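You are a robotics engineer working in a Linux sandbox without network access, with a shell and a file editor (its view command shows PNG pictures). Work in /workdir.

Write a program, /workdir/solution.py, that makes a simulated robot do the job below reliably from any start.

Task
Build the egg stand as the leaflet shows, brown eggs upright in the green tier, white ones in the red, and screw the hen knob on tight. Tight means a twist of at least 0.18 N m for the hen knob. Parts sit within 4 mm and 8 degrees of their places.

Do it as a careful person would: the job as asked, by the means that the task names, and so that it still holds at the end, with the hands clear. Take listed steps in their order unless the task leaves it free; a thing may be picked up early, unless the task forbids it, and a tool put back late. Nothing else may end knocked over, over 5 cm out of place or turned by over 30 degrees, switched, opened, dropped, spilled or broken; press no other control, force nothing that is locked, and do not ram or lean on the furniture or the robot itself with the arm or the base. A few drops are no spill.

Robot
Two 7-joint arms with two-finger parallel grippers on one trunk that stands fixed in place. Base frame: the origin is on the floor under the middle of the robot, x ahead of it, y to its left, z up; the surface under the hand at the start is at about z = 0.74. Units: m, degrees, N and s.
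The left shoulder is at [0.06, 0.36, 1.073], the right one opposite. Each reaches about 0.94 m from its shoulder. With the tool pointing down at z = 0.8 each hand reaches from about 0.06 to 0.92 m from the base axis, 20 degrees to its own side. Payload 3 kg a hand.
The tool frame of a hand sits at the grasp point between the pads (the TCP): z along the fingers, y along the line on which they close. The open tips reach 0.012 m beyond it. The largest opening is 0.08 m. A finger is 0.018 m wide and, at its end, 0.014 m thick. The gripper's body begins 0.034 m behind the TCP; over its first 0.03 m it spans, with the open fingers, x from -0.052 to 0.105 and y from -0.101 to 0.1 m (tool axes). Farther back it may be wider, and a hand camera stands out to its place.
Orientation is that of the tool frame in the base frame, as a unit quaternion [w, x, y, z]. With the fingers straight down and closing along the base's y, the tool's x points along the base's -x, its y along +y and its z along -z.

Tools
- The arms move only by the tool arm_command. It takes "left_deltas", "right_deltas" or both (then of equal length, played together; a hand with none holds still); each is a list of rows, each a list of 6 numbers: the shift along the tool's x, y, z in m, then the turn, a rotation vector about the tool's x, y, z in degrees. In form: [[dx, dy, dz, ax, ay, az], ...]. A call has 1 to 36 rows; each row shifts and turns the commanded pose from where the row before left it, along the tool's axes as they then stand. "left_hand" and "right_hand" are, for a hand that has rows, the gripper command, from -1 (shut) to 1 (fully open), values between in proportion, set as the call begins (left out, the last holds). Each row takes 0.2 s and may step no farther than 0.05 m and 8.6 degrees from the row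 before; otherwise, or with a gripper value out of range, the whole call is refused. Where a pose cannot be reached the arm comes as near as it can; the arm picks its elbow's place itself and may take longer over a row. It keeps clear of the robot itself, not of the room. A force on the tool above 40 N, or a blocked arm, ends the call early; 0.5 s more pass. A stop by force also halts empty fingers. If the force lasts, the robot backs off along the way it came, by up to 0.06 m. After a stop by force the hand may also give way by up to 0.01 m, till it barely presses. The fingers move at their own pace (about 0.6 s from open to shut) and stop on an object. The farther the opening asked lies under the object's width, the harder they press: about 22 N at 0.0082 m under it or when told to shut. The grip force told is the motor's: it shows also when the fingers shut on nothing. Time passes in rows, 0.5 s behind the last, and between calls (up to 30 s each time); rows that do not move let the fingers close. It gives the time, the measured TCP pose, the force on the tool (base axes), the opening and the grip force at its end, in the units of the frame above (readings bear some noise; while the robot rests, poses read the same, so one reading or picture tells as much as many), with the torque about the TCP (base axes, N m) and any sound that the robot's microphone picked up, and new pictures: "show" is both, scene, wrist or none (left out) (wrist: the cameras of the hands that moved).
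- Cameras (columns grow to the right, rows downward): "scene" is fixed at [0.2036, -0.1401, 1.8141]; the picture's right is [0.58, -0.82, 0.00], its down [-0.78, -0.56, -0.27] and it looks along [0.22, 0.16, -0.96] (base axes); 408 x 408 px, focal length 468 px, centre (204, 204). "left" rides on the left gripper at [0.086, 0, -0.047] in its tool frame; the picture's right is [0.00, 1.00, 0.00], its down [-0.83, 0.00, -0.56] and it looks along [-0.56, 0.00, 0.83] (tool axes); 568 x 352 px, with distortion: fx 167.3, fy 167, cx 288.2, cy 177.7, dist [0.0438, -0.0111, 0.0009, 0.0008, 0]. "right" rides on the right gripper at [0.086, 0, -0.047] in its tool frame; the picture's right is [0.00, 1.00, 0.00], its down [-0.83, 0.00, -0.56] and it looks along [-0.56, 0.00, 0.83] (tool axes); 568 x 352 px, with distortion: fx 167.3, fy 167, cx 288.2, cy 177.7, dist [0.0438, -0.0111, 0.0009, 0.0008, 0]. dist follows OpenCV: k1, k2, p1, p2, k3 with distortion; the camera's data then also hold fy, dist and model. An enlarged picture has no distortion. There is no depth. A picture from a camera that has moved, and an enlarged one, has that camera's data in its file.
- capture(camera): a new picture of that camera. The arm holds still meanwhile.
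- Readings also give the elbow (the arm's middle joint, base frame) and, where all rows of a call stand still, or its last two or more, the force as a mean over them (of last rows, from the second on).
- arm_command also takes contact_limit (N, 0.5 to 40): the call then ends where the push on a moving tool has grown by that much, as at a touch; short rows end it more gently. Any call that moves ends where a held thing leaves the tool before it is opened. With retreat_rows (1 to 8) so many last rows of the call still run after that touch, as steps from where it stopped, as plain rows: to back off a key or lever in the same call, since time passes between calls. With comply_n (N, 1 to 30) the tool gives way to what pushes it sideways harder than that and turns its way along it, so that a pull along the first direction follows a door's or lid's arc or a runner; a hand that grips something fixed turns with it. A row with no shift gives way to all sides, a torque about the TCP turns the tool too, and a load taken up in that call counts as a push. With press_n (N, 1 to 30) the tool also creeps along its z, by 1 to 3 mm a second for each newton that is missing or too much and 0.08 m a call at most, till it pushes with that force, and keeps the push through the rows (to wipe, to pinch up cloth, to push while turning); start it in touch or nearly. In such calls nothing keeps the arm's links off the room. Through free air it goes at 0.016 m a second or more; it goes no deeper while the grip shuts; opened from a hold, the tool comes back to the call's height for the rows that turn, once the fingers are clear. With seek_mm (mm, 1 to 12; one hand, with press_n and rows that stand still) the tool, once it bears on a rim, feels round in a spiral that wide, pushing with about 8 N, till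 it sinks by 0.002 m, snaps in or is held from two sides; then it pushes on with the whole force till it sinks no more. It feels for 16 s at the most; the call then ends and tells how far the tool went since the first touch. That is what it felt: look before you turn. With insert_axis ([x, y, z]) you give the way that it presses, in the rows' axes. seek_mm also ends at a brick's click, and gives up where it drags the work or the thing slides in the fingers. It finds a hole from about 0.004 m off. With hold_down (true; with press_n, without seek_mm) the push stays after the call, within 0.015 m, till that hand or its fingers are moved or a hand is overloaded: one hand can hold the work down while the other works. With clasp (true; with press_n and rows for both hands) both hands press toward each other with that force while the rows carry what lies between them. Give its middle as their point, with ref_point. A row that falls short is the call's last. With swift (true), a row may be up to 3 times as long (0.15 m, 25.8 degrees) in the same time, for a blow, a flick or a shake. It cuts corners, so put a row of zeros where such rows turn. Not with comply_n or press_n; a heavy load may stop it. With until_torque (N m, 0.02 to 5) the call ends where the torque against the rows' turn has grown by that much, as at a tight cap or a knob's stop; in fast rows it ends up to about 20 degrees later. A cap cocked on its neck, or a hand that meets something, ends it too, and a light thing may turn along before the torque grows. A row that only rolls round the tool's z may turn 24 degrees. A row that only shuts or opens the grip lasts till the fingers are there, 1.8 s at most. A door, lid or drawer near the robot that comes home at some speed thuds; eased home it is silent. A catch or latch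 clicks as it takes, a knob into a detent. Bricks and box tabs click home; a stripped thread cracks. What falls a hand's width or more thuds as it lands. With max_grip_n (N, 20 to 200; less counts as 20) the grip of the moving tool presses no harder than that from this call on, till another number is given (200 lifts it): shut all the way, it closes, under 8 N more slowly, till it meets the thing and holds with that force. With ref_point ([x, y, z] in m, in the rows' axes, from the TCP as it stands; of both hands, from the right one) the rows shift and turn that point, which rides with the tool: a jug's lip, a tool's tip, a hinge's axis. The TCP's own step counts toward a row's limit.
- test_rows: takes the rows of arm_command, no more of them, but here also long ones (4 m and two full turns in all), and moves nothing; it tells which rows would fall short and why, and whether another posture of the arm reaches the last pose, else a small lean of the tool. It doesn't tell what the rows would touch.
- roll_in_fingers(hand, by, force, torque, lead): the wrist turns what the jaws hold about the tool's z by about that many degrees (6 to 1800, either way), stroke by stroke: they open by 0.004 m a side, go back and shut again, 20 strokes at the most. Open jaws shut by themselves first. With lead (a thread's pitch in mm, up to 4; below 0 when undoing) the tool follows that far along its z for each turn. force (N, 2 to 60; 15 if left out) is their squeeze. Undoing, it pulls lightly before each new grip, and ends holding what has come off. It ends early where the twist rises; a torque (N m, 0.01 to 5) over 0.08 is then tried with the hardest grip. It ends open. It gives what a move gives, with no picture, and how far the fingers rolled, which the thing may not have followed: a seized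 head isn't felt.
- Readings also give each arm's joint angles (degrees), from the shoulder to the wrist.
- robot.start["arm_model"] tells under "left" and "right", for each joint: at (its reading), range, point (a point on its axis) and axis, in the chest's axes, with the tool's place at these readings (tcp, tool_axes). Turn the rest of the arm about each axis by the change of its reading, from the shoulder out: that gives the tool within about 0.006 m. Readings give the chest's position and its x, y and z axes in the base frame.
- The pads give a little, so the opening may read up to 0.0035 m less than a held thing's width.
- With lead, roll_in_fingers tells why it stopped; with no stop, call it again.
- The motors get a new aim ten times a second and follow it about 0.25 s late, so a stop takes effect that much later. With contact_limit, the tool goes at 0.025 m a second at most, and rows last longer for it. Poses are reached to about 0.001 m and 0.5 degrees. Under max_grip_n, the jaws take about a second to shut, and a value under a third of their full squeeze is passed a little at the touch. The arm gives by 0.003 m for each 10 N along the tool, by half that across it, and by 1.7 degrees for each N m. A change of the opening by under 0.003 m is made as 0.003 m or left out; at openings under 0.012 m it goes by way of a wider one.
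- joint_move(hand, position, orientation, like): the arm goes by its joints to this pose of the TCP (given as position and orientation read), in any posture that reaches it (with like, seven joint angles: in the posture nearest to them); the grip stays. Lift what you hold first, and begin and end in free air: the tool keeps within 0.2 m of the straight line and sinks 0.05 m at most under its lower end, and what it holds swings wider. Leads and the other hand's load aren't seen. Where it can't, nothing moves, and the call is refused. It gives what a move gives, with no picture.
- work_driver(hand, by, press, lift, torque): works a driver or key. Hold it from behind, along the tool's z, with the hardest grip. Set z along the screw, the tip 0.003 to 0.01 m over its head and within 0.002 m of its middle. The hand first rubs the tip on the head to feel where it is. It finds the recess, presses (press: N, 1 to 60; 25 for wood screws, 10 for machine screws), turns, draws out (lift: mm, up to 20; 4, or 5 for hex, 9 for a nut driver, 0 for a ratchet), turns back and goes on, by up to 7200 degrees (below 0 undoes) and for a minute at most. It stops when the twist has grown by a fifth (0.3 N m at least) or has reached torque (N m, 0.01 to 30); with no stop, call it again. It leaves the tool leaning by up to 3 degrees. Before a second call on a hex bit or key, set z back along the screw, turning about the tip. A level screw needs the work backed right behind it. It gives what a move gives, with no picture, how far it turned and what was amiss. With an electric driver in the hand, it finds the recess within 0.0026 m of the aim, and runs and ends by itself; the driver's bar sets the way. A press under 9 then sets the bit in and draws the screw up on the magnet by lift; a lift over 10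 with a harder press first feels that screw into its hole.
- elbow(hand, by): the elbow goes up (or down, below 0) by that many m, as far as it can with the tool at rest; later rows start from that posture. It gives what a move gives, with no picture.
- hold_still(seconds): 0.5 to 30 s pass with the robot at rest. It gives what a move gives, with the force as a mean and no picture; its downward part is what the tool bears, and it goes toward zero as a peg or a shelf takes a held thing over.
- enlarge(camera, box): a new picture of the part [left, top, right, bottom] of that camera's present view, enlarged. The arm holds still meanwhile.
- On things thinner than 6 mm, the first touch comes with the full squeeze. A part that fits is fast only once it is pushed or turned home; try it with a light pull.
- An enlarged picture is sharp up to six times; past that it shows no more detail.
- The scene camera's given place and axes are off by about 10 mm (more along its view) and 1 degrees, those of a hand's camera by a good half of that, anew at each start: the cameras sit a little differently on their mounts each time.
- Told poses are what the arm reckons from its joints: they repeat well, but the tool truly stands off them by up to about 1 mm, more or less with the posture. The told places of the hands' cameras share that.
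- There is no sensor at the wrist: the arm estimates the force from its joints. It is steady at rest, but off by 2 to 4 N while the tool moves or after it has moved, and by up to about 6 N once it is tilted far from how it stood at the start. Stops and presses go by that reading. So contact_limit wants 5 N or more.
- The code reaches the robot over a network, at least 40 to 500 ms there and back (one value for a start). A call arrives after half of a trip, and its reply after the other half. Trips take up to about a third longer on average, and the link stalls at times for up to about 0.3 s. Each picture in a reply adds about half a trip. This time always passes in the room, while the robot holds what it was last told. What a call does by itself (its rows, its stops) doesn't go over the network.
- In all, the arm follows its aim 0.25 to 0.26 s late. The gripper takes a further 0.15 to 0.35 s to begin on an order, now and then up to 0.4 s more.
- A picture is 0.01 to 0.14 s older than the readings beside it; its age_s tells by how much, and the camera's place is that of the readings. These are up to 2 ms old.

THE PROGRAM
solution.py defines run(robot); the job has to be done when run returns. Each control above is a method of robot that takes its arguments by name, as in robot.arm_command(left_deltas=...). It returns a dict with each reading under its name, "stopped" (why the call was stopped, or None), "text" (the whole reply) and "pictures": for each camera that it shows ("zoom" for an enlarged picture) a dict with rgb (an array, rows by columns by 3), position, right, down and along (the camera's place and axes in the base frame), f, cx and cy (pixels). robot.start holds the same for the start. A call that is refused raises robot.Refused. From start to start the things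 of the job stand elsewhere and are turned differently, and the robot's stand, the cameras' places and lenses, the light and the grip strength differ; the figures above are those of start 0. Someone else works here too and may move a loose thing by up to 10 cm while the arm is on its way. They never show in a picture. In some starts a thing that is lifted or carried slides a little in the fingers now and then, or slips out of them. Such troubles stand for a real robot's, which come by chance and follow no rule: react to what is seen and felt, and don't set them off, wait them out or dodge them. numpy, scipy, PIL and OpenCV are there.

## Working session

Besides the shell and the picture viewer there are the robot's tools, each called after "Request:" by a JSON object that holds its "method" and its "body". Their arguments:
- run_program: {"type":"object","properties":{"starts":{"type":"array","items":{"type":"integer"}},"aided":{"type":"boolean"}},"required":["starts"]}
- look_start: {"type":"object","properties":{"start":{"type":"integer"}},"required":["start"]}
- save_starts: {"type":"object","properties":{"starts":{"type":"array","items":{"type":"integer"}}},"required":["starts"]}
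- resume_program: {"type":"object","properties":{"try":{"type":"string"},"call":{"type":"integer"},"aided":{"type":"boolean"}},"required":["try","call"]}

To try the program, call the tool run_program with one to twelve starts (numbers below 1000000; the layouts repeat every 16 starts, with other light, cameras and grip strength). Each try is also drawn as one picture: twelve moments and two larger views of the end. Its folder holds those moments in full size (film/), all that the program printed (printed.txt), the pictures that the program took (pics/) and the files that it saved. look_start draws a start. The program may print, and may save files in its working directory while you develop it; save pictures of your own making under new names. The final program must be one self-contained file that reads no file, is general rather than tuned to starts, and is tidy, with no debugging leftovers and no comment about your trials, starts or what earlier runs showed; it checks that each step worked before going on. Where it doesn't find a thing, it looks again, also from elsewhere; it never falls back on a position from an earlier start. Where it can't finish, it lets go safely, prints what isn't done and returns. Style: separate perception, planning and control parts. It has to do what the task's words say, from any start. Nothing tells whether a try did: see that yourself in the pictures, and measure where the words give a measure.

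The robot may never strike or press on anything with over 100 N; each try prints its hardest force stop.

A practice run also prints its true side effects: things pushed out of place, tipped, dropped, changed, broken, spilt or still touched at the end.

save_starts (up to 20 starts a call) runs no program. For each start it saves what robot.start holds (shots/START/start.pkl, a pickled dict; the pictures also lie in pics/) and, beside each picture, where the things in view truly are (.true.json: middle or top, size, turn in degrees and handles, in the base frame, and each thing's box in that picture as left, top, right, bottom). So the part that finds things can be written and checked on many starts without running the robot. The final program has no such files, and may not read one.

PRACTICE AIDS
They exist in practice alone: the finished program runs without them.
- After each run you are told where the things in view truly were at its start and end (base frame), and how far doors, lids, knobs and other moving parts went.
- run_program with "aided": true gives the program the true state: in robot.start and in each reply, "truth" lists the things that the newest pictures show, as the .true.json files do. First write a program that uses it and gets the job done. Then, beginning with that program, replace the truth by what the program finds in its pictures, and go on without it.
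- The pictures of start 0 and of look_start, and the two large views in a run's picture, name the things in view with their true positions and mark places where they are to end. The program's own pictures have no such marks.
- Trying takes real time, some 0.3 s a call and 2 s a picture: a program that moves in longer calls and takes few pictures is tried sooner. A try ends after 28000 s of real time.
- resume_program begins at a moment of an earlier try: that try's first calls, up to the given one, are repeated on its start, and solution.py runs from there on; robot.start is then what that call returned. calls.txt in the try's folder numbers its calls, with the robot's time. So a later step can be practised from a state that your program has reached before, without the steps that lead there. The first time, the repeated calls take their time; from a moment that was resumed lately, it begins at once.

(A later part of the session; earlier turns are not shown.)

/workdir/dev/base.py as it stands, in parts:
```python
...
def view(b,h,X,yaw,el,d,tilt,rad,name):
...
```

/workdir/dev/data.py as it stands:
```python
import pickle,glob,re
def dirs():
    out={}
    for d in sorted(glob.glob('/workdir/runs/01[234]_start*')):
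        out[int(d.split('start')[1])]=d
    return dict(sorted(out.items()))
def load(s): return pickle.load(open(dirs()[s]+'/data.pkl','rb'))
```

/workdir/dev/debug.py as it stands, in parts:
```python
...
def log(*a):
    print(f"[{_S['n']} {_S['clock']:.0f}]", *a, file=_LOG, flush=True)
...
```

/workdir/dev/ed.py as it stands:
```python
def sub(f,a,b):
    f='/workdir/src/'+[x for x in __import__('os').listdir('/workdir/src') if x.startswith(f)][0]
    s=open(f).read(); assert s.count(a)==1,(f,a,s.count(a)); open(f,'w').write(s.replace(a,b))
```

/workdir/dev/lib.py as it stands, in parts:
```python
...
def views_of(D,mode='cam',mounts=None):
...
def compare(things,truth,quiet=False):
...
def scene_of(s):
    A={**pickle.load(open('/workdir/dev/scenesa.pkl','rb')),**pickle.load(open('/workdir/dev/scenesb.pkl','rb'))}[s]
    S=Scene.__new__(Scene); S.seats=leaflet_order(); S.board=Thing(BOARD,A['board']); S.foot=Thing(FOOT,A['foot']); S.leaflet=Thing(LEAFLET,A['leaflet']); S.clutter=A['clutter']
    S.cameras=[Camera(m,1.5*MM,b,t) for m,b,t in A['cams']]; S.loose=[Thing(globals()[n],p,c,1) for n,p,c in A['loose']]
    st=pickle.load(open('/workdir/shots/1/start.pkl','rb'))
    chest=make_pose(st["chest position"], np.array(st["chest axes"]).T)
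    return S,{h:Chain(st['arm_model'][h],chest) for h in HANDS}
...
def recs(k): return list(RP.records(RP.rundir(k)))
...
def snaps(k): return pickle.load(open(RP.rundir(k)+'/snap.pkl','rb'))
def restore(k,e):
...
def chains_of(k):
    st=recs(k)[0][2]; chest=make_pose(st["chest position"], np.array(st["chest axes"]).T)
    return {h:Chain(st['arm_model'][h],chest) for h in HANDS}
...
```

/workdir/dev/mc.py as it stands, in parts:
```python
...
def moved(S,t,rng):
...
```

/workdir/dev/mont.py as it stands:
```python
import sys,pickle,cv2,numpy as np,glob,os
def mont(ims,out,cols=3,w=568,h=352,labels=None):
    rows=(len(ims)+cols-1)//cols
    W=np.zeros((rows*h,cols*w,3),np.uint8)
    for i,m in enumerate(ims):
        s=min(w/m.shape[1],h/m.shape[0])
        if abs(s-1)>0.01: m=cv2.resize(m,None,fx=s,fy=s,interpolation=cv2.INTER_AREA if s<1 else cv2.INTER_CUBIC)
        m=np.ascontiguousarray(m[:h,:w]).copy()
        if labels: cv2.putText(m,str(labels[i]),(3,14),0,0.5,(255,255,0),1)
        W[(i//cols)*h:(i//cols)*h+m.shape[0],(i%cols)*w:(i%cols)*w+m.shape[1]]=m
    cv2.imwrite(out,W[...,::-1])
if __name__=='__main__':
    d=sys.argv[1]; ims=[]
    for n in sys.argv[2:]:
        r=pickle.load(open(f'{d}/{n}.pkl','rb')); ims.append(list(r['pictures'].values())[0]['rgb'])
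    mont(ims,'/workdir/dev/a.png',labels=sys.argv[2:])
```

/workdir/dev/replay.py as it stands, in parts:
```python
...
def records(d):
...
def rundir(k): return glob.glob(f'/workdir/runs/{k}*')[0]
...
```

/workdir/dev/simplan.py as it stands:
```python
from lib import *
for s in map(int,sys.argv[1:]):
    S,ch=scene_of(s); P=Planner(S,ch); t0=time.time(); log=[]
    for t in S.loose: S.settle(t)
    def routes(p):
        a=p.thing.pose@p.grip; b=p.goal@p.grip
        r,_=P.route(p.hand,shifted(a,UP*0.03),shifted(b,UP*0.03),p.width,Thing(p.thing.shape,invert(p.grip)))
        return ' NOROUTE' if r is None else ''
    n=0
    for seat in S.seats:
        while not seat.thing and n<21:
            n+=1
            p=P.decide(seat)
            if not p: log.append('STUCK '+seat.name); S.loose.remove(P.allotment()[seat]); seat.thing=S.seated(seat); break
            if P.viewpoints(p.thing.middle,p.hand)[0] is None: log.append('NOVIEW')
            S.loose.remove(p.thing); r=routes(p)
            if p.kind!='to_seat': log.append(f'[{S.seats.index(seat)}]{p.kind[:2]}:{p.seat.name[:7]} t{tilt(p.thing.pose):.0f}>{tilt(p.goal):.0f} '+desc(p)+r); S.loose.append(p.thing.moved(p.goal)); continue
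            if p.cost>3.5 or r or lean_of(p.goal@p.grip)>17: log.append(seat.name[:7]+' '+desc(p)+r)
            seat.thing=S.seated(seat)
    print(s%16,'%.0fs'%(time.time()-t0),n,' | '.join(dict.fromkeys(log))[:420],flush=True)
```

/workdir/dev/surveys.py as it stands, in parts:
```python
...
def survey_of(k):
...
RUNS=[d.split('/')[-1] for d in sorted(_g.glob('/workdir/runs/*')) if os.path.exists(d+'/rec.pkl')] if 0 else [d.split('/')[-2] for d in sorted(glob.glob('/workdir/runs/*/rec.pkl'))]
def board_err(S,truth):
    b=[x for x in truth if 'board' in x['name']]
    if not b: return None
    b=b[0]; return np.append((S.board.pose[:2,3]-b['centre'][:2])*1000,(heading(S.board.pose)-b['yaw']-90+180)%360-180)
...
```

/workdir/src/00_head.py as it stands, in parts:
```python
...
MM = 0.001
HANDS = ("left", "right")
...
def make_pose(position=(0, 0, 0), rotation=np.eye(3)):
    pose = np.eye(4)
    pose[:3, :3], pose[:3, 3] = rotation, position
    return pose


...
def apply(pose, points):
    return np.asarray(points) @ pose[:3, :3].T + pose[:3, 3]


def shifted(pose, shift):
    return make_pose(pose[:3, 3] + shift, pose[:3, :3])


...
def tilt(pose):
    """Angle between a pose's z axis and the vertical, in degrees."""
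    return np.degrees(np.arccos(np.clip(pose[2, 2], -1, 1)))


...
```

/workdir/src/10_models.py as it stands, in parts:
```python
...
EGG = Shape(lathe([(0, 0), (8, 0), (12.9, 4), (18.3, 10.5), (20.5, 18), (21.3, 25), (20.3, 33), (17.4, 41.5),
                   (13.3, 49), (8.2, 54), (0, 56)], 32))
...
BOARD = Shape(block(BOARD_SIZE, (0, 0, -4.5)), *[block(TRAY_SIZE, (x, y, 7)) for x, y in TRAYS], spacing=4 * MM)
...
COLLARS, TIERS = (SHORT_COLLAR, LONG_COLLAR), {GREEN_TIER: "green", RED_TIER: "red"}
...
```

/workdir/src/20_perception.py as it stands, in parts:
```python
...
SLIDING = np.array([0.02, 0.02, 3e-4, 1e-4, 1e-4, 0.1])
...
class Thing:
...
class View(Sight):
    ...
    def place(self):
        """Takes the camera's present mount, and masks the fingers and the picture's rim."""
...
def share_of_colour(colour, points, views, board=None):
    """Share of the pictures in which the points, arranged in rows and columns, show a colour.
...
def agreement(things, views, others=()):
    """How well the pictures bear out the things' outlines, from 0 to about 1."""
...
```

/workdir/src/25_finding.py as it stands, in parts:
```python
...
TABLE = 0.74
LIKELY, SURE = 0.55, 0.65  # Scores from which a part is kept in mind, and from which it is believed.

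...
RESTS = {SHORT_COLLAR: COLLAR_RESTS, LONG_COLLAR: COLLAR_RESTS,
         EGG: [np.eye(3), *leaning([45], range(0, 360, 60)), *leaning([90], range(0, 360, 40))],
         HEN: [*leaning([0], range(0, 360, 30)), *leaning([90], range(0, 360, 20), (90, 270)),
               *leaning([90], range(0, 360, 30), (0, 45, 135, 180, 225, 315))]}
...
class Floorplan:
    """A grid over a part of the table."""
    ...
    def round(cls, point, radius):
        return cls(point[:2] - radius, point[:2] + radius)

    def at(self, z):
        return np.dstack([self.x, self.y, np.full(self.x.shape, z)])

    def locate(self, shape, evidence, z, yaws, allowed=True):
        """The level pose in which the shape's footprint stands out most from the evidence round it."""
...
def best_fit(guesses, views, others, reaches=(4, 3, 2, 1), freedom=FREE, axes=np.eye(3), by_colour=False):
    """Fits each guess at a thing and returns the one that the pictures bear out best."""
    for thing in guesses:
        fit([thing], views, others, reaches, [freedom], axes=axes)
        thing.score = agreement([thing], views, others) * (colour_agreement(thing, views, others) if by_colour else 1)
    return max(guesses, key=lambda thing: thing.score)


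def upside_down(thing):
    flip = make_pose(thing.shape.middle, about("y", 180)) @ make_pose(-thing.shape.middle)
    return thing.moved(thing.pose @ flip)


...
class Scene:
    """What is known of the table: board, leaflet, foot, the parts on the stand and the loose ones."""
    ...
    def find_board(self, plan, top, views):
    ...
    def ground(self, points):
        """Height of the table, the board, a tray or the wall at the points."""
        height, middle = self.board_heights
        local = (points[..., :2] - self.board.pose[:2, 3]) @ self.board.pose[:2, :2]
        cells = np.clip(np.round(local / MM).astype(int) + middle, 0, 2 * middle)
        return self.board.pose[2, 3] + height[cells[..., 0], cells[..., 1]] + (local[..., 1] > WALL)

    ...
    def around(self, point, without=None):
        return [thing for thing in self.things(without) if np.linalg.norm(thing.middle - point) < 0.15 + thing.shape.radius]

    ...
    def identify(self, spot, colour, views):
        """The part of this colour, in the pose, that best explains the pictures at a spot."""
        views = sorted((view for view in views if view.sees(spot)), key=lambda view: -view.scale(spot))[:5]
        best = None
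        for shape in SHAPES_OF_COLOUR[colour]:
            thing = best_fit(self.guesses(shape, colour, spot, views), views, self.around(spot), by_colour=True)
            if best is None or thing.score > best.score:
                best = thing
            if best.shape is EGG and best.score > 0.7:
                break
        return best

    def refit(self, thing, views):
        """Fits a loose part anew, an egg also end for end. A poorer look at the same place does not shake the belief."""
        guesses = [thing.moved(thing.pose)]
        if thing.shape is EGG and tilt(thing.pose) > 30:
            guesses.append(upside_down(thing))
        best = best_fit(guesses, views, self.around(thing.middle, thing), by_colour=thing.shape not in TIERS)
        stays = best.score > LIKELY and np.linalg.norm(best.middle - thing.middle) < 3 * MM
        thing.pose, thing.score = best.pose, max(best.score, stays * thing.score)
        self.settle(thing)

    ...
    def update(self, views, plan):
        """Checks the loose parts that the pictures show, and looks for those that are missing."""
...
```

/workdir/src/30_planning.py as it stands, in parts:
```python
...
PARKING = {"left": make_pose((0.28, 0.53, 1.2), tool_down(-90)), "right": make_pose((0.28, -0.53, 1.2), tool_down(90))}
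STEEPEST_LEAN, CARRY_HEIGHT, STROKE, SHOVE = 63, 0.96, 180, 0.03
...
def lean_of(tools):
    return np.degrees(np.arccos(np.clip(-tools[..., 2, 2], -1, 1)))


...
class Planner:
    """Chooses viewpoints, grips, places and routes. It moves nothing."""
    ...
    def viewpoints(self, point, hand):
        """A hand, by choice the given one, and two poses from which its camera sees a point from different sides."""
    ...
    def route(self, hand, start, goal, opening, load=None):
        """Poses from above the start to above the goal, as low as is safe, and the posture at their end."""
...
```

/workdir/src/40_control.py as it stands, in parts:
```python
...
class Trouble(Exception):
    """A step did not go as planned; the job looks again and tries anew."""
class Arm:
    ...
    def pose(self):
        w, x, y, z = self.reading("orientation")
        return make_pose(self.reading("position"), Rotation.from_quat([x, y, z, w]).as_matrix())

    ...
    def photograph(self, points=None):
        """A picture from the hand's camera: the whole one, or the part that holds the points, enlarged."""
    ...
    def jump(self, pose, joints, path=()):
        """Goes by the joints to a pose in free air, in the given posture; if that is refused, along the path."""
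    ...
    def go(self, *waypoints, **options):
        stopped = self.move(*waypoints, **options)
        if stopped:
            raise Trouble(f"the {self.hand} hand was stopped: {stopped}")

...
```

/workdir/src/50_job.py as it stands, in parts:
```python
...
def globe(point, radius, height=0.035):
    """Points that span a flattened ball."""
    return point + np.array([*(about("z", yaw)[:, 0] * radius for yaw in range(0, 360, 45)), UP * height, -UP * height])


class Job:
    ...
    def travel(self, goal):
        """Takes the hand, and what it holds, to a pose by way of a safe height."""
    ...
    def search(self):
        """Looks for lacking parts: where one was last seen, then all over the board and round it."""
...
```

View /workdir/dev/a.png

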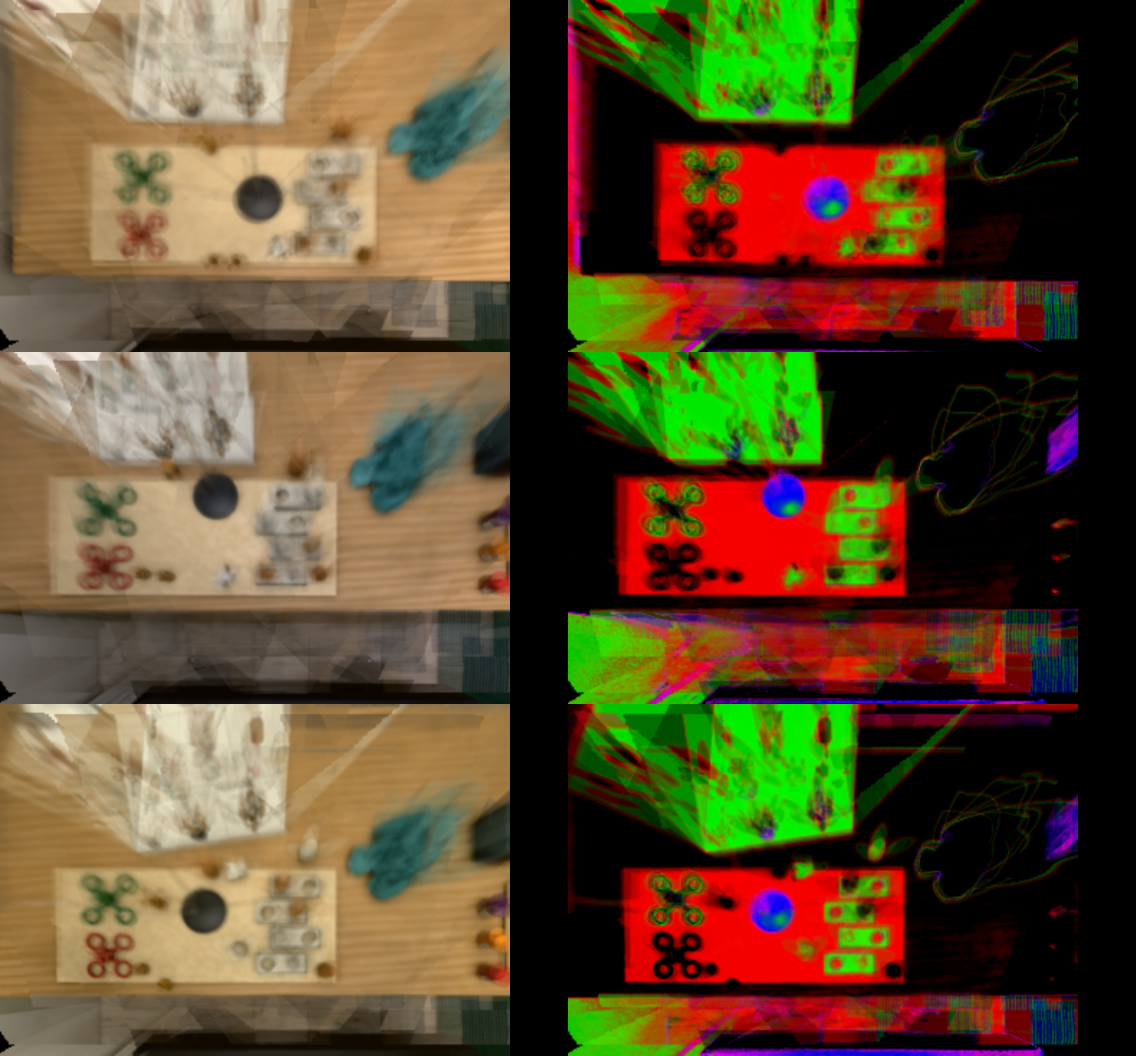

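```bash
cd /workdir && cat dev/mkscenes.py | head -30; cat > dev/t28.py <<'E'
from surveys import *
def all_surveys():
    for k in RUNS:
        V,cams,truth=survey_of(k)
        if len(V)==10: yield k,V,cams,truth
    for s in dirs():
        D=load(s); cams,V=views_of(D,'tool')
        yield s,[v for v in V if v.tag=='survey'],[cams[h] for h in HANDS],D['truth']
if __name__=='__main__':
  for k,V,cams,truth in all_surveys():
    S=Scene.__new__(Scene); S.cameras=cams; plan=Floorplan(); top=0.749
    S.find_board(plan,top,V)
    for c in cams:
        tones=[v.tones(plan.at(TABLE)) for v in V if v.camera is c]
        c.table_warmth=np.percentile(np.concatenate([a[s] for a,_,s in tones]),80); c.board_warmth=c.table_warmth-0.12
    cream,white=(share_of_colour(c,plan.at(top),V) for c in ('cream','white'))
    out=[]
    for ev in (cream,cream+white,cream+0.6*white):
        S.board=Thing(BOARD,plan.locate(BOARD,ev,top,range(-24,25,3))); out.append(board_err(S,truth))
    print(k,len(V),*out)
E
OMP_NUM_THREADS=1 python dev/t28.py
```

```text
from lib import *
out={}
hens=pickle.load(open('/workdir/dev/hens.pkl','rb'))
for s in map(int,sys.argv[2:]):
    D=load(s); cams,V=views_of(D,'tool'); W=V[:10]; t0=time.time()
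    S=Scene(W)
    FZ=[v for v in V if v.tag=='egg stand foot']
    for v in V: v.place()
    ft=[t for t in D['truth'] if t['name']=='egg stand foot'][0]
    S.follow_foot(FZ,search=True)
    S.calibrate(W+FZ,(3,2,1))
    for v in V: v.place()
    S.follow_foot(FZ,search=True)
    yerr=(heading(S.foot.pose)-ft['yaw']+45)%90-45
    for t in D['truth']:
        if t['name'] in('breakfast egg','short collar','long collar'):
            th=true_thing(t); c=np.array(t['centre'])
            if th.shape is EGG:
                th.colour='brown' if share_of_colour('brown',c[None,None],V)[0,0]>share_of_colour('white',c[None,None],V)[0,0] else 'white'
            else: th.colour='brown'
            if 3<t['tilt']<177:
                vs=sorted((v for v in V if v.sees(c)),key=lambda v:-v.scale(c))[:4]
                th=best_fit(S.guesses(th.shape,th.colour,c,vs),vs,S.around(c)); S.refit(th,vs)
            else: th.score=1
            S.loose.append(th)
    S.loose.append(Thing(HEN,hens[s].copy(),'white',1))
    print(s,'%.0fs'%(time.time()-t0),'foot err',(S.foot.middle-ft['centre'])*1000,'yaw %.1f'%yerr,'%.2f'%S.foot.score,''.join(t.colour[0] for t in S.loose if t.shape is EGG),compare(S.loose,D['truth'],True),flush=True)
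    out[s]=dict(board=S.board.pose,foot=S.foot.pose,leaflet=S.leaflet.pose,clutter=S.clutter,cams=[(c.mount,c.board_warmth,c.table_warmth) for c in S.cameras],loose=[(nm(t.shape),t.pose,t.colour) for t in S.loose])
pickle.dump(out,open(f'/workdir/dev/scenes{sys.argv[1]}.pkl','wb'))
018_start33 10 [2. 0. 0.] [2. 0. 0.] [2. 0. 0.]
018_start50 10 [ 0. -6.  0.] [  0. -10.   0.] [ 0. -6.  0.]
020_start52 10 [ 2. -4.  0.] [ 2. -4.  0.] [ 2. -4.  0.]
020_start55 10 [10. -2.  0.] [10. -2.  0.] [10. -2.  0.]
020_start56 10 [ 0. -2.  0.] [ 0. -2.  0.] [ 0. -2.  0.]
020_start61 10 [4. 0. 0.] [4. 0. 0.] [4. 0. 0.]
022_start64 10 [ 2. -4.  0.] [ 2. -4.  0.] [ 2. -4.  0.]
022_start67 10 [-1. -1.  0.] [-1. -1.  0.] [-1. -1.  0.]
022_start69 10 [-6.  6.  0.] [-2.  6.  0.] [-2.  6.  0.]
022_start70 10 [-5. -2. -1.] [-1. -2. -1.] [-1. -2. -1.]
023_start73 10 [-2.  0.  0.] [-2.  0.  0.] [-2.  0.  0.]
023_start74 10 [  2. 106.   0.] [ 2. -2.  0.] [-2. -2.  0.]
023_start75 10 [  4. 106.   0.] [360. 186.   0.] [ 0. -2.  0.]
023_start76 10 [0. 2. 0.] [0. 2. 0.] [0. 2. 0.]
0 10 [6. 0. 0.] [6. 0. 0.] [6. 0. 0.]
17 10 [-6.  0.  0.] [-6.  0.  0.] [-6.  0.  0.]
18 10 [4. 2. 0.] [4. 2. 0.] [4. 2. 0.]
19 10 [ 3. -1.  0.] [ 3. -1.  0.] [ 3. -1.  0.]
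20 10 [ 2. 76.  0.] [ 2. -4.  0.] [ 2. -4.  0.]
21 10 [2. 2. 0.] [2. 2. 0.] [2. 2. 0.]
22 10 [-1. -6. -1.] [-1. -6. -1.] [-1. -6. -1.]
23 10 [2. 2. 0.] [2. 2. 0.] [2. 2. 0.]
24 10 [-4. -6.  0.] [-4. -6.  0.] [-4. -6.  0.]
25 10 [2. 0. 0.] [2. 0. 0.] [2. 0. 0.]
26 10 [2. 2. 0.] [2. 2. 0.] [2. 2. 0.]
27 10 [8. 2. 0.] [8. 2. 0.] [8. 2. 0.]
28 10 [ 0. -2.  0.] [ 0. -2.  0.] [ 0. -2.  0.]
29 10 [0. 0. 0.] [0. 0. 0.] [0. 0. 0.]
30 10 [-4. -2.  0.] [-4. -2.  0.] [-4. -2.  0.]
31 10 [ 6. -6. -1.] [ 6. -6. -1.] [ 6. -6. -1.]
```

```bash
cd /workdir && cat > dev/e1.py <<'E'
from ed import sub
sub('25','''        pose = plan.locate(BOARD, cream, top, range(-24, 25, 3))
        near = np.linalg.norm(plan.at(top) - pose[:3, 3], axis=2) < 0.08
''','''        pose = plan.locate(BOARD, cream + 0.5 * white, top, range(-24, 25, 3))
        near = np.linalg.norm(plan.at(top) - pose[:3, 3], axis=2) < 0.15
''')
sub('25','''            view.place()
        self.loose = [self.locate_tier''','''            view.place()
        along = [self.board.moved(self.board.pose @ make_pose((0, shift * MM, 0))) for shift in range(-120, 121, 15)]
        self.board = best_fit(along, views, [self.foot], (10, 6, 3), SLIDING)
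        self.loose = [self.locate_tier''')
sub('25','''        """The three likeliest poses of a part near a spot; if resting, it bears on the ground."""''',
'''        """Poses of a part near a spot: upright, and the three likeliest others. If resting, it bears on the ground."""''')
sub('25','''        return sorted(found, key=lambda thing: -thing.score)[:3]''','''        return found[:1] + sorted(found[1:], key=lambda thing: -thing.score)[:3]''')
E
cd dev && python e1.py && cd .. && cat > dev/t29.py <<'E'
from t28 import *
orig=Scene.find_board
for i,(k,V,cams,truth) in enumerate(all_surveys()):
    if i%2!=int(sys.argv[1]): continue
    out=[]; m=[(c.mount.copy(),c.doubt) for c in cams]
    for off in (0,38,-75):
        for c,(a,b) in zip(cams,m): c.mount,c.doubt=a.copy(),b
        for v in V: v.place()
        def fb(self,plan,top,views):
            b=orig(self,plan,top,views); return b.moved(shifted(b.pose,(0,off*MM,0)))
        Scene.find_board=fb
        t=time.time(); S=Scene(V,cams); out+=[board_err(S,truth).round(1),round(agreement([S.board],V,[S.foot]),2)]
    print(k,*out,f'{time.time()-t:.0f}s',flush=True)
E
export OMP_NUM_THREADS=1; python dev/t29.py 0 > dev/o1.txt 2>&1 & python dev/t29.py 1 > dev/o2.txt 2>&1; wait; cat dev/o1.txt dev/o2.txt | sort | cut -c1-200; grep -B3 -m2 "no free way" runs/023_start74/log.txt | cut -c1-150
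```

```text
0 [0.  0.2 0.2] 0.71 [0.  0.2 0.2] 0.71 [0.  0.2 0.2] 0.71 2s
018_start33 [-0.1  0.2 -0. ] 0.7 [-0.1  0.2 -0. ] 0.7 [-0.1  0.2 -0. ] 0.7 2s
018_start50 [ 0.5  0.2 -0.1] 0.72 [ 0.5  0.2 -0.1] 0.72 [ 0.5  0.2 -0.1] 0.72 2s
020_start52 [ 0.4  0.3 -0.1] 0.76 [ 0.4  0.3 -0.1] 0.76 [ 0.4  0.3 -0.1] 0.76 2s
020_start55 [ 0.3  0.3 -0. ] 0.68 [ 0.3  0.4 -0. ] 0.68 [ 0.3  0.3 -0. ] 0.68 2s
020_start56 [-0.4  1.1  0.1] 0.69 [-0.4  1.1  0.1] 0.69 [-0.4  1.1  0.1] 0.69 2s
020_start61 [-0.8 -0.1  0.1] 0.66 [-0.8 -0.1  0.1] 0.66 [-0.8 -0.1  0.1] 0.66 2s
022_start64 [-0.9 -0.6  0. ] 0.71 [-0.9 -0.6  0. ] 0.71 [-0.9 -0.6  0. ] 0.71 2s
022_start67 [-0.1  0.1 -0.3] 0.68 [-0.1  0.1 -0.3] 0.68 [-0.1  0.1 -0.3] 0.68 2s
022_start69 [ 0.2 -0.3  0. ] 0.71 [ 0.2 -0.3  0. ] 0.71 [ 0.2 -0.3  0. ] 0.71 2s
022_start70 [-0.6 -0.   0.2] 0.67 [-0.6 -0.   0.2] 0.67 [-0.6 -0.   0.2] 0.68 2s
023_start73 [-0.3  0.7  0.1] 0.77 [-0.3  0.7  0.1] 0.77 [-0.3  0.7  0.1] 0.77 2s
023_start74 [-0.1 -0.4 -0. ] 0.66 [-0.1 -0.4 -0. ] 0.66 [-0.1 -0.4 -0. ] 0.66 2s
023_start75 [-0.5 -0.   0. ] 0.67 [-0.5 -0.   0. ] 0.67 [-0.5 -0.   0. ] 0.67 2s
023_start76 [-0.1  0.1  0. ] 0.74 [-0.1  0.1  0. ] 0.74 [-0.1  0.1  0. ] 0.74 2s
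17 [-0.  -0.8  0.1] 0.68 [-0.  -0.8  0.1] 0.68 [-0.  -0.8  0.1] 0.68 2s
18 [-0.1  0.3 -0.1] 0.72 [-0.1  0.3 -0.1] 0.72 [-0.1  0.3 -0.1] 0.72 2s
19 [ 0.6  0.3 -0.3] 0.69 [ 0.6  0.3 -0.3] 0.69 [ 0.6  0.3 -0.3] 0.69 2s
20 [-0.1 -0.2 -0. ] 0.72 [-0.1 -0.2 -0. ] 0.72 [-0.1 -0.2 -0. ] 0.72 2s
21 [-0.  -0.2 -0. ] 0.68 [-0.  -0.2 -0. ] 0.68 [-0.  -0.2 -0. ] 0.68 2s
22 [0.5 0.2 0.2] 0.68 [0.5 0.2 0.2] 0.68 [0.5 0.2 0.2] 0.68 2s
23 [ 1.  -0.3 -0.1] 0.68 [ 1.  -0.3 -0.1] 0.68 [ 1.  -0.3 -0.1] 0.68 2s
24 [-0.4 -0.5  0.1] 0.69 [-0.4 -0.5  0.1] 0.69 [-0.4 -0.5  0.1] 0.69 2s
25 [-0.4 -0.3 -0. ] 0.75 [-0.4 -0.3 -0. ] 0.75 [-0.4 -0.3 -0. ] 0.76 2s
26 [ 0.3 -0.   0. ] 0.67 [ 0.3 -0.   0. ] 0.67 [ 0.3 -0.   0. ] 0.67 2s
27 [-1.3 -0.1  0.2] 0.63 [-1.2 -0.1  0.2] 0.63 [-1.2 -0.1  0.2] 0.63 2s
28 [ 0.1 -0.5  0.1] 0.71 [ 0.1 -0.5  0.1] 0.72 [ 0.1 -0.5  0.1] 0.71 2s
29 [-1.3 -0.7  0.1] 0.63 [-1.3 -0.7  0.1] 0.63 [-1.3 -0.7  0.1] 0.63 2s
30 [ 0.6 -0.2 -0. ] 0.71 [ 0.6 -0.2 -0. ] 0.71 [ 0.6 -0.2 -0. ] 0.71 2s
31 [-0.1 -0.  -0.1] 0.75 [-0.1 -0.  -0.1] 0.75 [-0.1 -0.  -0.1] 0.74 2s
[412 1054] seated? white egg True off[ 0.2 -0.  -1. ] egg:w [539 113 873] t1.7 s0.89 ERR[-0.1 -0.2  0.8] tt1
[412 1054] === ADVANCE white egg
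[412 1054] search
[507 1460] !!! TROUBLE no free way for the left hand
--
[538 1531] decide(0s) to_seat r c2.3 w42/58 L42>0 egg:w [541.6 -30.2 785.1] t42 -> [611.6  88.8 845.8]
[542 1538] === ADVANCE white egg
[542 1538] search
[641 1975] !!! TROUBLE no free way for the left hand
```

```bash
cd /workdir && cat > dev/t30.py <<'E'
from lib import *
k='023_start74'
e=[x for x in snaps(k) if x['name']=='update'][-1]; S,_,e=restore(k,e); print(e['n'])
P=Planner(S,chains_of(k))
last=[r for n,kw,r in recs(k)[:508] if isinstance(r,dict) and 'left_position' in r][-1]
w,x,y,z=last['left_orientation']; aim=make_pose(last['left_position'],Rotation.from_quat([x,y,z,w]).as_matrix()); print(aim[:3,3],lean_of(aim),last['right_position'])
for x,y in [(x, y) for x in (-0.13, 0.03, 0.19) for y in (-0.44, -0.22, 0, 0.22, 0.44)]:
    p=apply(S.board.pose,(x,y,0)); p[2]=0.765
    hand,tools=P.viewpoints(p,'left')
    if hand: print(x,y,hand,[(t[:3,3],round(lean_of(t)),P.route(hand,aim if hand=='left' else PARKING[hand],t,0.08)[0] is not None,P.route(hand,PARKING[hand],t,0.08)[0] is not None) for t in tools],P.route(hand,*tools,0.08)[0] is not None)
print(P.route('left',aim,PARKING['left'],0.08)[0] is not None)
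E
OMP_NUM_THREADS=1 python dev/t30.py
```

```text
507
[0.76 0.62 0.96] 0.22921742682533958 [0.2801, -0.5301, 1.2003]
-0.13 -0.44 left [(array([ 0.44, -0.04,  0.96]), 0, True, True), (array([ 0.59, -0.2 ,  0.96]), 0, True, True)] True
-0.13 -0.22 left [(array([0.44, 0.18, 0.96]), 0, True, True), (array([0.59, 0.02, 0.96]), 0, True, True)] True
-0.13 0 left [(array([0.52, 0.38, 0.96]), 0, True, True), (array([0.57, 0.17, 0.96]), 0, True, True)] True
-0.13 0.22 left [(array([0.57, 0.54, 0.96]), 0, True, True), (array([0.33, 0.65, 1.02]), 0, True, True)] True
-0.13 0.44 left [(array([0.38, 0.69, 0.96]), 0, False, True), (array([0.44, 0.53, 0.96]), 0, True, True)] True
0.03 -0.44 left [(array([ 0.68, -0.06,  0.96]), 0, True, True), (array([ 0.47, -0.12,  0.96]), 0, True, True)] True
0.03 -0.22 left [(array([0.68, 0.16, 0.96]), 0, True, True), (array([0.54, 0.06, 0.96]), 0, True, True)] True
0.03 0 left [(array([0.52, 0.38, 0.96]), 0, True, True), (array([0.47, 0.17, 0.96]), 0, True, True)] True
0.03 0.22 left [(array([0.47, 0.54, 0.96]), 0, True, True), (array([0.68, 0.6 , 0.96]), 0, True, True)] True
0.03 0.44 left [(array([0.45, 0.69, 0.96]), 0, False, True), (array([0.6 , 0.53, 0.96]), 0, True, True)] True
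0.19 -0.44 left [(array([ 0.65, -0.  ,  0.96]), 12, True, True), (array([ 0.54, -0.19,  0.96]), 12, True, True)] True
0.19 -0.22 left [(array([0.68, 0.16, 0.96]), 0, True, True), (array([ 0.63, -0.05,  0.96]), 0, True, True)] True
0.19 0 left [(array([0.68, 0.38, 0.96]), 0, True, True), (array([0.63, 0.17, 0.96]), 0, True, True)] True
0.19 0.22 left [(array([0.61, 0.47, 0.96]), 0, True, True), (array([0.76, 0.62, 0.96]), 0, True, True)] True
0.19 0.44 left [(array([0.61, 0.69, 0.96]), 0, True, True), (array([0.76, 0.53, 0.96]), 0, True, True)] True
True
```

```bash
cd /workdir && cat > dev/e1.py <<'E'
from ed import sub
sub('30','''                return [ends[0], *path[1:-1], ends[1]], last
        return None, None
''','''                return Leg([ends[0], *path[1:-1], ends[1]], last, goal)
        return None

    def way(self, hand, start, goal, opening, load=None):
        """The legs that lead to a goal: one, or else two by way of the open table. There may be none."""
        direct = self.route(hand, start, goal, opening, load)
        if direct:
            return [direct]
        for share, end in product((0.5, 1), (start, goal)):
            stop = shifted(end, share * (OPEN_TABLE[hand] - end[:3, 3]))
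            legs = [self.route(hand, *ends, opening, load) for ends in ((start, stop), (stop, goal))]
            if all(legs):
                return legs
        return []
''')
sub('30','''        """Poses from above the start to above the goal, as low as is safe, and the posture at their end."""''',
'''        """The leg from above the start to above the goal, as low as is safe; or None."""''')
sub('30','''class Planner:
''','''@dataclass(eq=False)
class Leg:
    """Poses through free air, the arm's posture at the last of them, and the goal that lies under it."""
    path: list
    joints: np.ndarray
    goal: np.ndarray


class Planner:
''')
sub('30','''STEEPEST_LEAN, CARRY''','''OPEN_TABLE = {"left": np.array([0.48, 0.28, 1.0]), "right": np.array([0.48, -0.1, 1.0])}
STEEPEST_LEAN, CARRY''')
sub('50','''        path, joints = self.planner.route(arm.hand, arm.aim, goal, arm.opening, self.load)
        if not path:
            raise Trouble(f"no free way for the {arm.hand} hand")
        if self.load:
            arm.go(*path, goal)
        else:
            arm.go(path[0], step=0.04)
            arm.jump(path[-1], joints, path)
            arm.go(goal, step=0.04)
''','''        legs = self.planner.way(arm.hand, arm.aim, goal, arm.opening, self.load)
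        if not legs:
            raise NoWay(f"no free way for the {arm.hand} hand")
        for leg in legs:
            if self.load:
                arm.go(*leg.path, leg.goal)
            else:
                arm.go(leg.path[0], step=0.04)
                arm.jump(leg.path[-1], leg.joints, leg.path)
                arm.go(leg.goal, step=0.04)
''')
sub('50','''            self.travel(tool)
            views.append(self.arm.photograph(globe(point, radius, height)))
''','''            with suppress(NoWay):
                self.travel(tool)
                views.append(self.arm.photograph(globe(point, radius, height)))
''')
sub('40','''class Arm:
''','''class NoWay(Trouble):
    """A hand cannot get to a pose without coming too near something."""


class Arm:
''')
sub('00','''from dataclasses import''','''from contextlib import suppress
from dataclasses import''')
E
cd dev && python e1.py && cd .. && grep -n "route(" dev/*.py | cut -c1-160; cat > dev/t30.py <<'E'
from lib import *
import random
for s in (0,17,20,23,26,27,29,31):
    S,ch=scene_of(s); P=Planner(S,ch); T=[]
    for x,y in [(x, y) for x in (-0.13, 0.03, 0.19) for y in (-0.44, -0.22, 0, 0.22, 0.44)]:
        p=apply(S.board.pose,(x,y,0)); p[2]=0.765
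        for h in HANDS:
            hand,tools=P.viewpoints(p,h)
            if hand==h: T+=[(h,t) for t in tools]
    random.seed(s); n=[0,0,0]
    for _ in range(60):
        h,a=random.choice(T); b=random.choice([t for g,t in T if g==h]+[PARKING[h]])
        w=P.way(h,a,b,0.08); n[len(w)]+=1
        if not w: print('  none',h,a[:3,3],b[:3,3])
    print(s,n,flush=True)
E
OMP_NUM_THREADS=1 python dev/t30.py
```

```text
dev/e1.py:9:        direct = self.route(hand, start, goal, opening, load)
dev/e1.py:14:            legs = [self.route(hand, *ends, opening, load) for ends in ((start, stop), (stop, goal))]
dev/e1.py:34:sub('50','''        path, joints = self.planner.route(arm.hand, arm.aim, goal, arm.opening, self.load)
dev/simplan.py:7:        r,_=P.route(p.hand,shifted(a,UP*0.03),shifted(b,UP*0.03),p.width,Thing(p.thing.shape,invert(p.grip)))
dev/t30.py:10:    if hand: print(x,y,hand,[(t[:3,3],round(lean_of(t)),P.route(hand,aim if hand=='left' else PARKING[hand],t,0.08)[0] is not None,P.route(hand,PA
dev/t30.py:11:print(P.route('left',aim,PARKING['left'],0.08)[0] is not None)
0 [0, 60, 0]
17 [0, 58, 2]
20 [0, 60, 0]
23 [0, 60, 0]
26 [0, 60, 0]
27 [0, 59, 1]
29 [0, 58, 2]
31 [0, 60, 0]
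```

```bash
cd /workdir && sed -i 's/r,_=P.route(\(.*\))$/r=P.way(\1)/' dev/simplan.py && sed -n 5,9p dev/simplan.py | cut -c1-200; tail -qn1 runs/02[03]*/printed.txt; cat > dev/t31.py <<'E'
from lib import *
for k,dy in ((sys.argv[1],-0.0345 if '74' in sys.argv[1] else -0.0384),):
    E=[e for e in snaps(k) if e['name']=='update' and e['n']<160]
    S0=None; t0=time.time()
    for e in E:
        S,(V,plan),e=restore(k,e)
        S.board.pose=shifted(S.board.pose,(0,dy,0))
        if S0: S.loose=S0.loose
        S.update(V,plan); S0=S
        print(e['n'],S.missing,end=' | ',flush=True)
        if not S.missing: break
    T=[]
    for e in E:
        for t in e['truth']:
            if not any(t['name']==u['name'] and np.linalg.norm(np.array(t['centre'])-u['centre'])<0.005 for u in T if 'centre' in t): T.append(t)
    print(f'{time.time()-t0:.0f}s',compare(S.loose,[t for t in T if 'centre' in t]))
E
export OMP_NUM_THREADS=1; python dev/t31.py 023_start74 > dev/o1.txt 2>&1 & python dev/t31.py 023_start75 > dev/o2.txt 2>&1; wait; cat dev/o1.txt dev/o2.txt
```

```text
    def routes(p):
        a=p.thing.pose@p.grip; b=p.goal@p.grip
        r=P.way(p.hand,shifted(a,UP*0.03),shifted(b,UP*0.03),p.width,Thing(p.thing.shape,invert(p.grip)))
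        return ' NOROUTE' if r is None else ''
    n=0
calls 492 clock 1146 real 1387 cpu 449
calls 735 clock 1818 real 2133 cpu 250
calls 1302 clock 3327 real 4744 cpu 1982
calls 768 clock 1640 real 2979 cpu 1323
calls 553 clock 1162 real 1455 cpu 127
calls 1419 clock 4749 real 5749 cpu 2476
calls 1153 clock 3574 real 4692 cpu 1842
calls 561 clock 1233 real 1557 cpu 151
41 12 | 49 12 | 53 9 | 57 4 | 61 3 | 65 2 | 69 2 | 73 2 | 77 1 | 81 0 | 65s ['GREEN_TIER:g 0.80 d0.3 t0/0', 'LONG_COLLAR:b 0.83 d0.6 t0/0', 'EGG:w 0.87 d0.8 t0/0', 'EGG:b 0.85 d1.0 t1/0', 'EGG:w 0.77 d1.2 t2/0', 'EGG:b 0.72 d0.9 t0/0', 'SHORT_COLLAR:b 0.81 d1.4 t0/0', 'SHORT_COLLAR:b 0.74 d1.2 t0/0', 'EGG:w 0.86 d0.9 t1/0', 'HEN:w 0.80 d1.0 t90/89', 'EGG:b 0.85 d0.8 t1/0', 'EGG:w 0.79 d1.3 t0/0', 'EGG:b 0.86 d0.9 t0/0', 'RED_TIER:r 0.65 d1.8 t0/0', 'MISS egg stand foot [0.587, 0.137, 0.827] t0']
38 13 | 42 12 | 46 8 | 50 6 | 54 4 | 58 2 | 62 2 | 68 2 | 72 0 | 81s ['GREEN_TIER:g 0.80 d0.5 t0/0', 'RED_TIER:r 0.83 d0.5 t0/0', 'LONG_COLLAR:b 0.76 d1.4 t90/90', 'EGG:w 0.86 d0.5 t1/0', 'HEN:w 0.78 d1.2 t89/89', 'SHORT_COLLAR:b 0.78 d0.4 t0/0', 'EGG:b 0.87 d1.1 t1/0', 'EGG:w 0.84 d0.5 t1/0', 'EGG:w 0.84 d0.9 t1/0', 'SHORT_COLLAR:b 0.71 d0.5 t0/0', 'EGG:b 0.87 d0.6 t0/0', 'EGG:w 0.81 d0.4 t1/0', 'EGG:b 0.85 d0.6 t0/0', 'EGG:b 0.85 d0.4 t0/0', 'MISS egg stand foot [0.732, 0.256, 0.827] t0']
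```

```bash
cd /workdir && sed -i "s/return ' NOROUTE' if r is None else ''/return '' if r else ' NOROUTE'/" dev/simplan.py && cat > dev/e1.py <<'E'
from ed import sub
sub('25','''        """Fits a loose part anew, an egg also end for end. A poorer look at the same place does not shake the belief."""
        guesses = [thing.moved(thing.pose)]
        if thing.shape is EGG and tilt(thing.pose) > 30:
            guesses.append(upside_down(thing))
        best = best_fit(guesses, views, self.around(thing.middle, thing), by_colour=thing.shape not in TIERS)
''','''        """Fits a loose part anew, in doubt also in other poses. A poorer look at the same place does not shake the belief."""
        guesses, others = [thing.moved(thing.pose)], self.around(thing.middle, thing)
        if thing.shape is EGG and tilt(thing.pose) > 30:
            guesses.append(upside_down(thing))
        best = best_fit(guesses, views, others, by_colour=thing.shape in RESTS)
        if best.score < CLEAR and thing.shape in RESTS:
            rival = best_fit(self.guesses(thing.shape, thing.colour, thing.middle, views), views, others, by_colour=True)
            best = rival if rival.score > best.score + 0.03 else best
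''')
sub('25','''LIKELY, SURE = 0.55, 0.65  # Scores from which a part is kept in mind, and from which it is believed.''',
'''LIKELY, SURE, CLEAR = 0.55, 0.65, 0.72  # Scores from which a part is kept in mind, is believed, and needs no rival.''')
sub('25','''best.shape is EGG and best.score > 0.7:''','''best.shape is EGG and best.score > CLEAR:''')
E
cd dev && python e1.py && cd .. && cat > dev/moves.py <<'E'
from lib import *
for d in sorted(glob.glob('/workdir/runs/*/rec.pkl')):
    k=d.split('/')[-2]; seen=None; R=list(RP.records(RP.rundir(k)))
    print(k,len(R),[l.strip()[:200] for l in open(RP.rundir(k)+'/printed.txt') if 'moved' in l or 'slip' in l or 'not where' in l][:4])
E
python dev/moves.py; ls runs/023_start73; grep -il "someone\|moved" runs/02*/calls.txt runs/02*/printed.txt | head
```

```text
018_start33 1800 ['Trying again: no way for the right arm: it found no way there; nothing moved.', 'Trying again: no way for the right arm: it found no way there; nothing moved.', 'Trying again: no way for the right arm: it found no way there; nothing moved.']
018_start50 515 []
020_start52 493 ['Trying again: the part is not where it was.']
020_start55 736 []
020_start56 1303 ['Trying again: the stand is not where it was.', 'Trying again: the stand is not where it was.', 'Trying again: the stand is not where it was.']
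020_start61 769 ['Trying again: the stand is not where it was.']
022_start64 326 []
022_start67 340 []
022_start69 322 []
022_start70 310 []
023_start73 554 []
023_start74 1420 []
023_start75 1154 []
023_start76 562 []
calls.txt
film
film.png
log.txt
pics
printed.txt
rec.pkl
solution.py
```

```bash
cd /workdir && cat dev/mc.py; cat dev/simplan.py; cat dev/mc1.txt | grep -i stuck | cut -c1-250; ls dev/stuck
```

```text
"""Plan-level trials in which the part that the hand is heading for is moved."""
from lib import *
import copy
def moved(S,t,rng):
    others=np.concatenate([o.points for o in S.things(t)[1:]]); 
    from scipy.spatial import cKDTree
    tree=cKDTree(others)
    for _ in range(200):
        pose=shifted(t.pose,about('z',rng.uniform(0,360))[:,0]*rng.uniform(0.03,0.1))
        pose=make_pose(t.moved(pose).middle,about('z',rng.uniform(-40,40)))@make_pose(-t.moved(pose).middle)@pose
        P=t.moved(pose).points; g=S.ground(P)
        if np.ptp(g)>MM or t.shape in COLLARS and 10<tilt(pose)<80: continue
        pose=shifted(pose,-UP*(P[:,2]-g).min()); P=t.moved(pose).points
        if tree.query(P)[0].min()>3*MM and S.on_board(P)[:,0].min()>-0.2 and apply(invert(S.leaflet.pose),P)[:,0].max()<-0.095 and S.from_post(P).min()>0.066: return pose
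for seed in map(int,sys.argv[1:]):
    rng=np.random.default_rng(seed); s=[0,*range(17,32)][seed%16]
    S,ch=scene_of(s); P=Planner(S,ch); t0=time.time(); log=[]
    for t in S.loose: S.settle(t)
    n=0
    for seat in S.seats:
        done=False
        while not seat.thing and n<60:
            n+=1
            p=P.decide(seat)
            if p and not done and rng.random()<0.5:
                done=True; pose=moved(S,p.thing,rng)
                if pose is not None:
                    S.loose.remove(p.thing); S.loose.append(p.thing.moved(pose)); continue
            if not p:
                t=P.allotment()[seat]; log.append(f'STUCK {seat.name} {t.middle.round(3)} t{tilt(t.pose):.0f} post{S.from_post(t.middle):.3f}')
                th=lambda t:t and (nm(t.shape),t.pose.copy(),t.colour,t.score)
                pickle.dump(dict(s=s,seat=S.seats.index(seat),loose=[th(t) for t in S.loose],seats=[th(x.thing) for x in S.seats]),open(f'/workdir/dev/stuck/{seed}_{n}.pkl','wb'))
                S.loose.remove(t); seat.thing=S.seated(seat); break
            S.loose.remove(p.thing)
            if p.kind!='to_seat':
                if p.kind!='aside': log.append(f'[{S.seats.index(seat)}]{p.kind[:2]}:{p.seat.name[:7]}')
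                S.loose.append(p.thing.moved(p.goal)); continue
            seat.thing=S.seated(seat)
    print(seed,s%16,'%.0fs'%(time.time()-t0),n,' | '.join(log)[:300],flush=True)
from lib import *
for s in map(int,sys.argv[1:]):
    S,ch=scene_of(s); P=Planner(S,ch); t0=time.time(); log=[]
    for t in S.loose: S.settle(t)
    def routes(p):
        a=p.thing.pose@p.grip; b=p.goal@p.grip
        r=P.way(p.hand,shifted(a,UP*0.03),shifted(b,UP*0.03),p.width,Thing(p.thing.shape,invert(p.grip)))
        return '' if r else ' NOROUTE'
    n=0
    for seat in S.seats:
        while not seat.thing and n<21:
            n+=1
            p=P.decide(seat)
            if not p: log.append('STUCK '+seat.name); S.loose.remove(P.allotment()[seat]); seat.thing=S.seated(seat); break
            if P.viewpoints(p.thing.middle,p.hand)[0] is None: log.append('NOVIEW')
            S.loose.remove(p.thing); r=routes(p)
            if p.kind!='to_seat': log.append(f'[{S.seats.index(seat)}]{p.kind[:2]}:{p.seat.name[:7]} t{tilt(p.thing.pose):.0f}>{tilt(p.goal):.0f} '+desc(p)+r); S.loose.append(p.thing.moved(p.goal)); continue
            if p.cost>3.5 or r or lean_of(p.goal@p.grip)>17: log.append(seat.name[:7]+' '+desc(p)+r)
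            seat.thing=S.seated(seat)
    print(s%16,'%.0fs'%(time.time()-t0),n,' | '.join(dict.fromkeys(log))[:420],flush=True)
18 2 30s 20 STUCK white egg [0.6  0.11 0.78] t0 post0.088
23 7 58s 26 STUCK white egg [0.69 0.11 0.78] t0 post0.093
27 11 46s 22 STUCK brown egg [ 0.81 -0.11  0.77] t0 post0.377
31 15 21s 21 STUCK hen knob [0.54 0.2  0.76] t89 post0.100
37 5 23s 24 STUCK hen knob [0.5  0.01 0.76] t92 post0.096
47 15 22s 19 STUCK hen knob [0.58 0.2  0.76] t89 post0.106
18_17.pkl
23_21.pkl
27_9.pkl
31_21.pkl
37_24.pkl
47_19.pkl
```

```bash
cd /workdir && cat > dev/moves.py <<'E'
import glob,re,sys
for f in sorted(glob.glob('/workdir/runs/*/log.txt')):
    if f.split('/')[-2][:3]<(sys.argv[1] if len(sys.argv)>1 else '015'): continue
    L=[l for l in open(f) if re.search(r'decide|anew|confirm False',l)]; out=[]
    for a,b in zip(L,L[1:]):
        if 'decide' in a and 'None' not in a and 'decide' in b or 'confirm False' in a:
            g=lambda l:(re.search(r'\w+:\w \[[^\]]*\]',l) or [''])[0]
            out.append(a.split(']')[0][1:].split()[0]+' '+g(a)+' -> '+g(b))
    print(f.split('/')[-2],len(L),out[:2])
E
python dev/moves.py | cut -c1-260
```

```text
015_start0 76 ['145 green_tier:g [539.9 400.4 761. ] -> green_tier:g [539.1 400.1 761. ]', '384 red_tier:r [386.1 400.5 761. ] -> red_tier:r [386.1 400.5 761. ]']
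015_start2 65 ['204 green_tier:g [590.2 453.1 770.3] -> green_tier:g [591.5 452.7 762.3]', '214 green_tier:g [590.9 452.8 762.3] -> green_tier:g [590.9 452.8 762.3]']
016_start32 0 []
016_start35 0 []
016_start36 0 []
016_start39 0 []
016_start42 0 []
016_start44 0 []
016_start45 0 []
016_start46 0 []
017_start34 70 ['156 egg:b [370 103 778] -> egg:b [369.9 103.3 778.2]', '161 egg:b [369.9 103.3 778.2] -> egg:b [431.7  99.3 770.6]']
017_start48 81 ['230 egg:b [611 114 800] -> ', '810 hen:w [365.5  91.9 778.3] -> hen:w [366.   92.1 778.2]']
018_start33 49 ['213 egg:b [442.9 130.  776.4] -> egg:b [499.  134.9 769.2]', '592 egg:w [770.5 -98.8 767.4] -> egg:w [770.9 -98.4 767.4]']
018_start50 28 []
020_start52 34 ['337 long_collar:b [665  -4 756] -> long_collar:b [665.2  -3.6 755.7]', '342 long_collar:b [665.2  -3.6 755.7] -> ']
020_start55 46 []
020_start56 35 []
020_start61 46 []
022_start64 20 []
022_start67 22 []
022_start69 22 []
022_start70 20 []
023_start73 34 []
023_start74 28 ['351 egg:w [599.3   3.6 785.2] -> egg:w [464.3 -64.1 780.8]', '538 egg:w [541.6 -30.2 785.1] -> egg:w [534.5 -27.4 782.3]']
023_start75 41 ['360 egg:w [584.7  80.  778.9] -> egg:w [659.9 113.6 784.1]', '386 egg:w [654.9 110.2 782.9] -> egg:w [724.9  -2.1 781.7]']
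023_start76 34 []
```

```bash
cd /workdir && cat > dev/moves2.py <<'E'
import sys; sys.path.insert(0,'/workdir/dev')
import glob,numpy as np, replay as RP
for f in sorted(glob.glob('/workdir/runs/*/rec.pkl')):
    k=f.split('/')[-2]
    if k[:3]<(sys.argv[1] if len(sys.argv)>1 else '015'): continue
    T=[]; grasp=[]
    for n,(name,kw,r) in enumerate(RP.records(RP.rundir(k))):
        if not isinstance(r,dict): continue
        for h in('left','right'):
            if r.get(f'{h}_position',[0,0,2])[2]<0.85: grasp.append((n,np.array(r[f'{h}_position'])))
        for t in r.get('truth') or []:
            if 'centre' not in t or 'board' in t['name']: continue
            u=next((u for u in T if u['name']==t['name'] and np.linalg.norm(u['c']-t['centre'])<0.008),None)
            if u: u['last']=n
            else: T.append(dict(name=t['name'],c=np.array(t['centre']),first=n,last=n,tilt=t.get('tilt')))
    N=n; out=[]
    for u in T:
        if u['c'][2]<0.79 or 'foot' in u['name']:
            touched=any(np.linalg.norm((p-u['c'])[:2])<0.04 and n>=u['first']-25 for n,p in grasp)
            if not touched and u['last']<N-250: out.append(f"{u['name']} {u['c']} t{u['tilt']} seen {u['first']}-{u['last']}")
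    print(k,N,[o for o in out if any(w in o for w in('egg ','collar','hen','tier'))][:4])
E
python dev/moves2.py | cut -c1-330
```

```text
018_start33 1799 []
018_start50 514 []
020_start52 492 []
020_start55 735 []
020_start56 1302 ['egg stand foot [0.56  0.29  0.827] t0 seen 0-529', 'short collar [0.559 0.29  0.776] t0 seen 105-529', 'egg stand foot [0.568 0.286 0.828] t1 seen 530-532', 'short collar [0.568 0.287 0.777] t1 seen 530-530']
020_start61 768 ['breakfast egg [0.478 0.143 0.777] t0 seen 0-144', 'breakfast egg [0.465 0.04  0.776] t45 seen 224-224']
022_start64 325 []
022_start67 339 []
022_start69 321 []
022_start70 309 []
023_start73 553 []
023_start74 1419 []
023_start75 1153 []
023_start76 561 []
```

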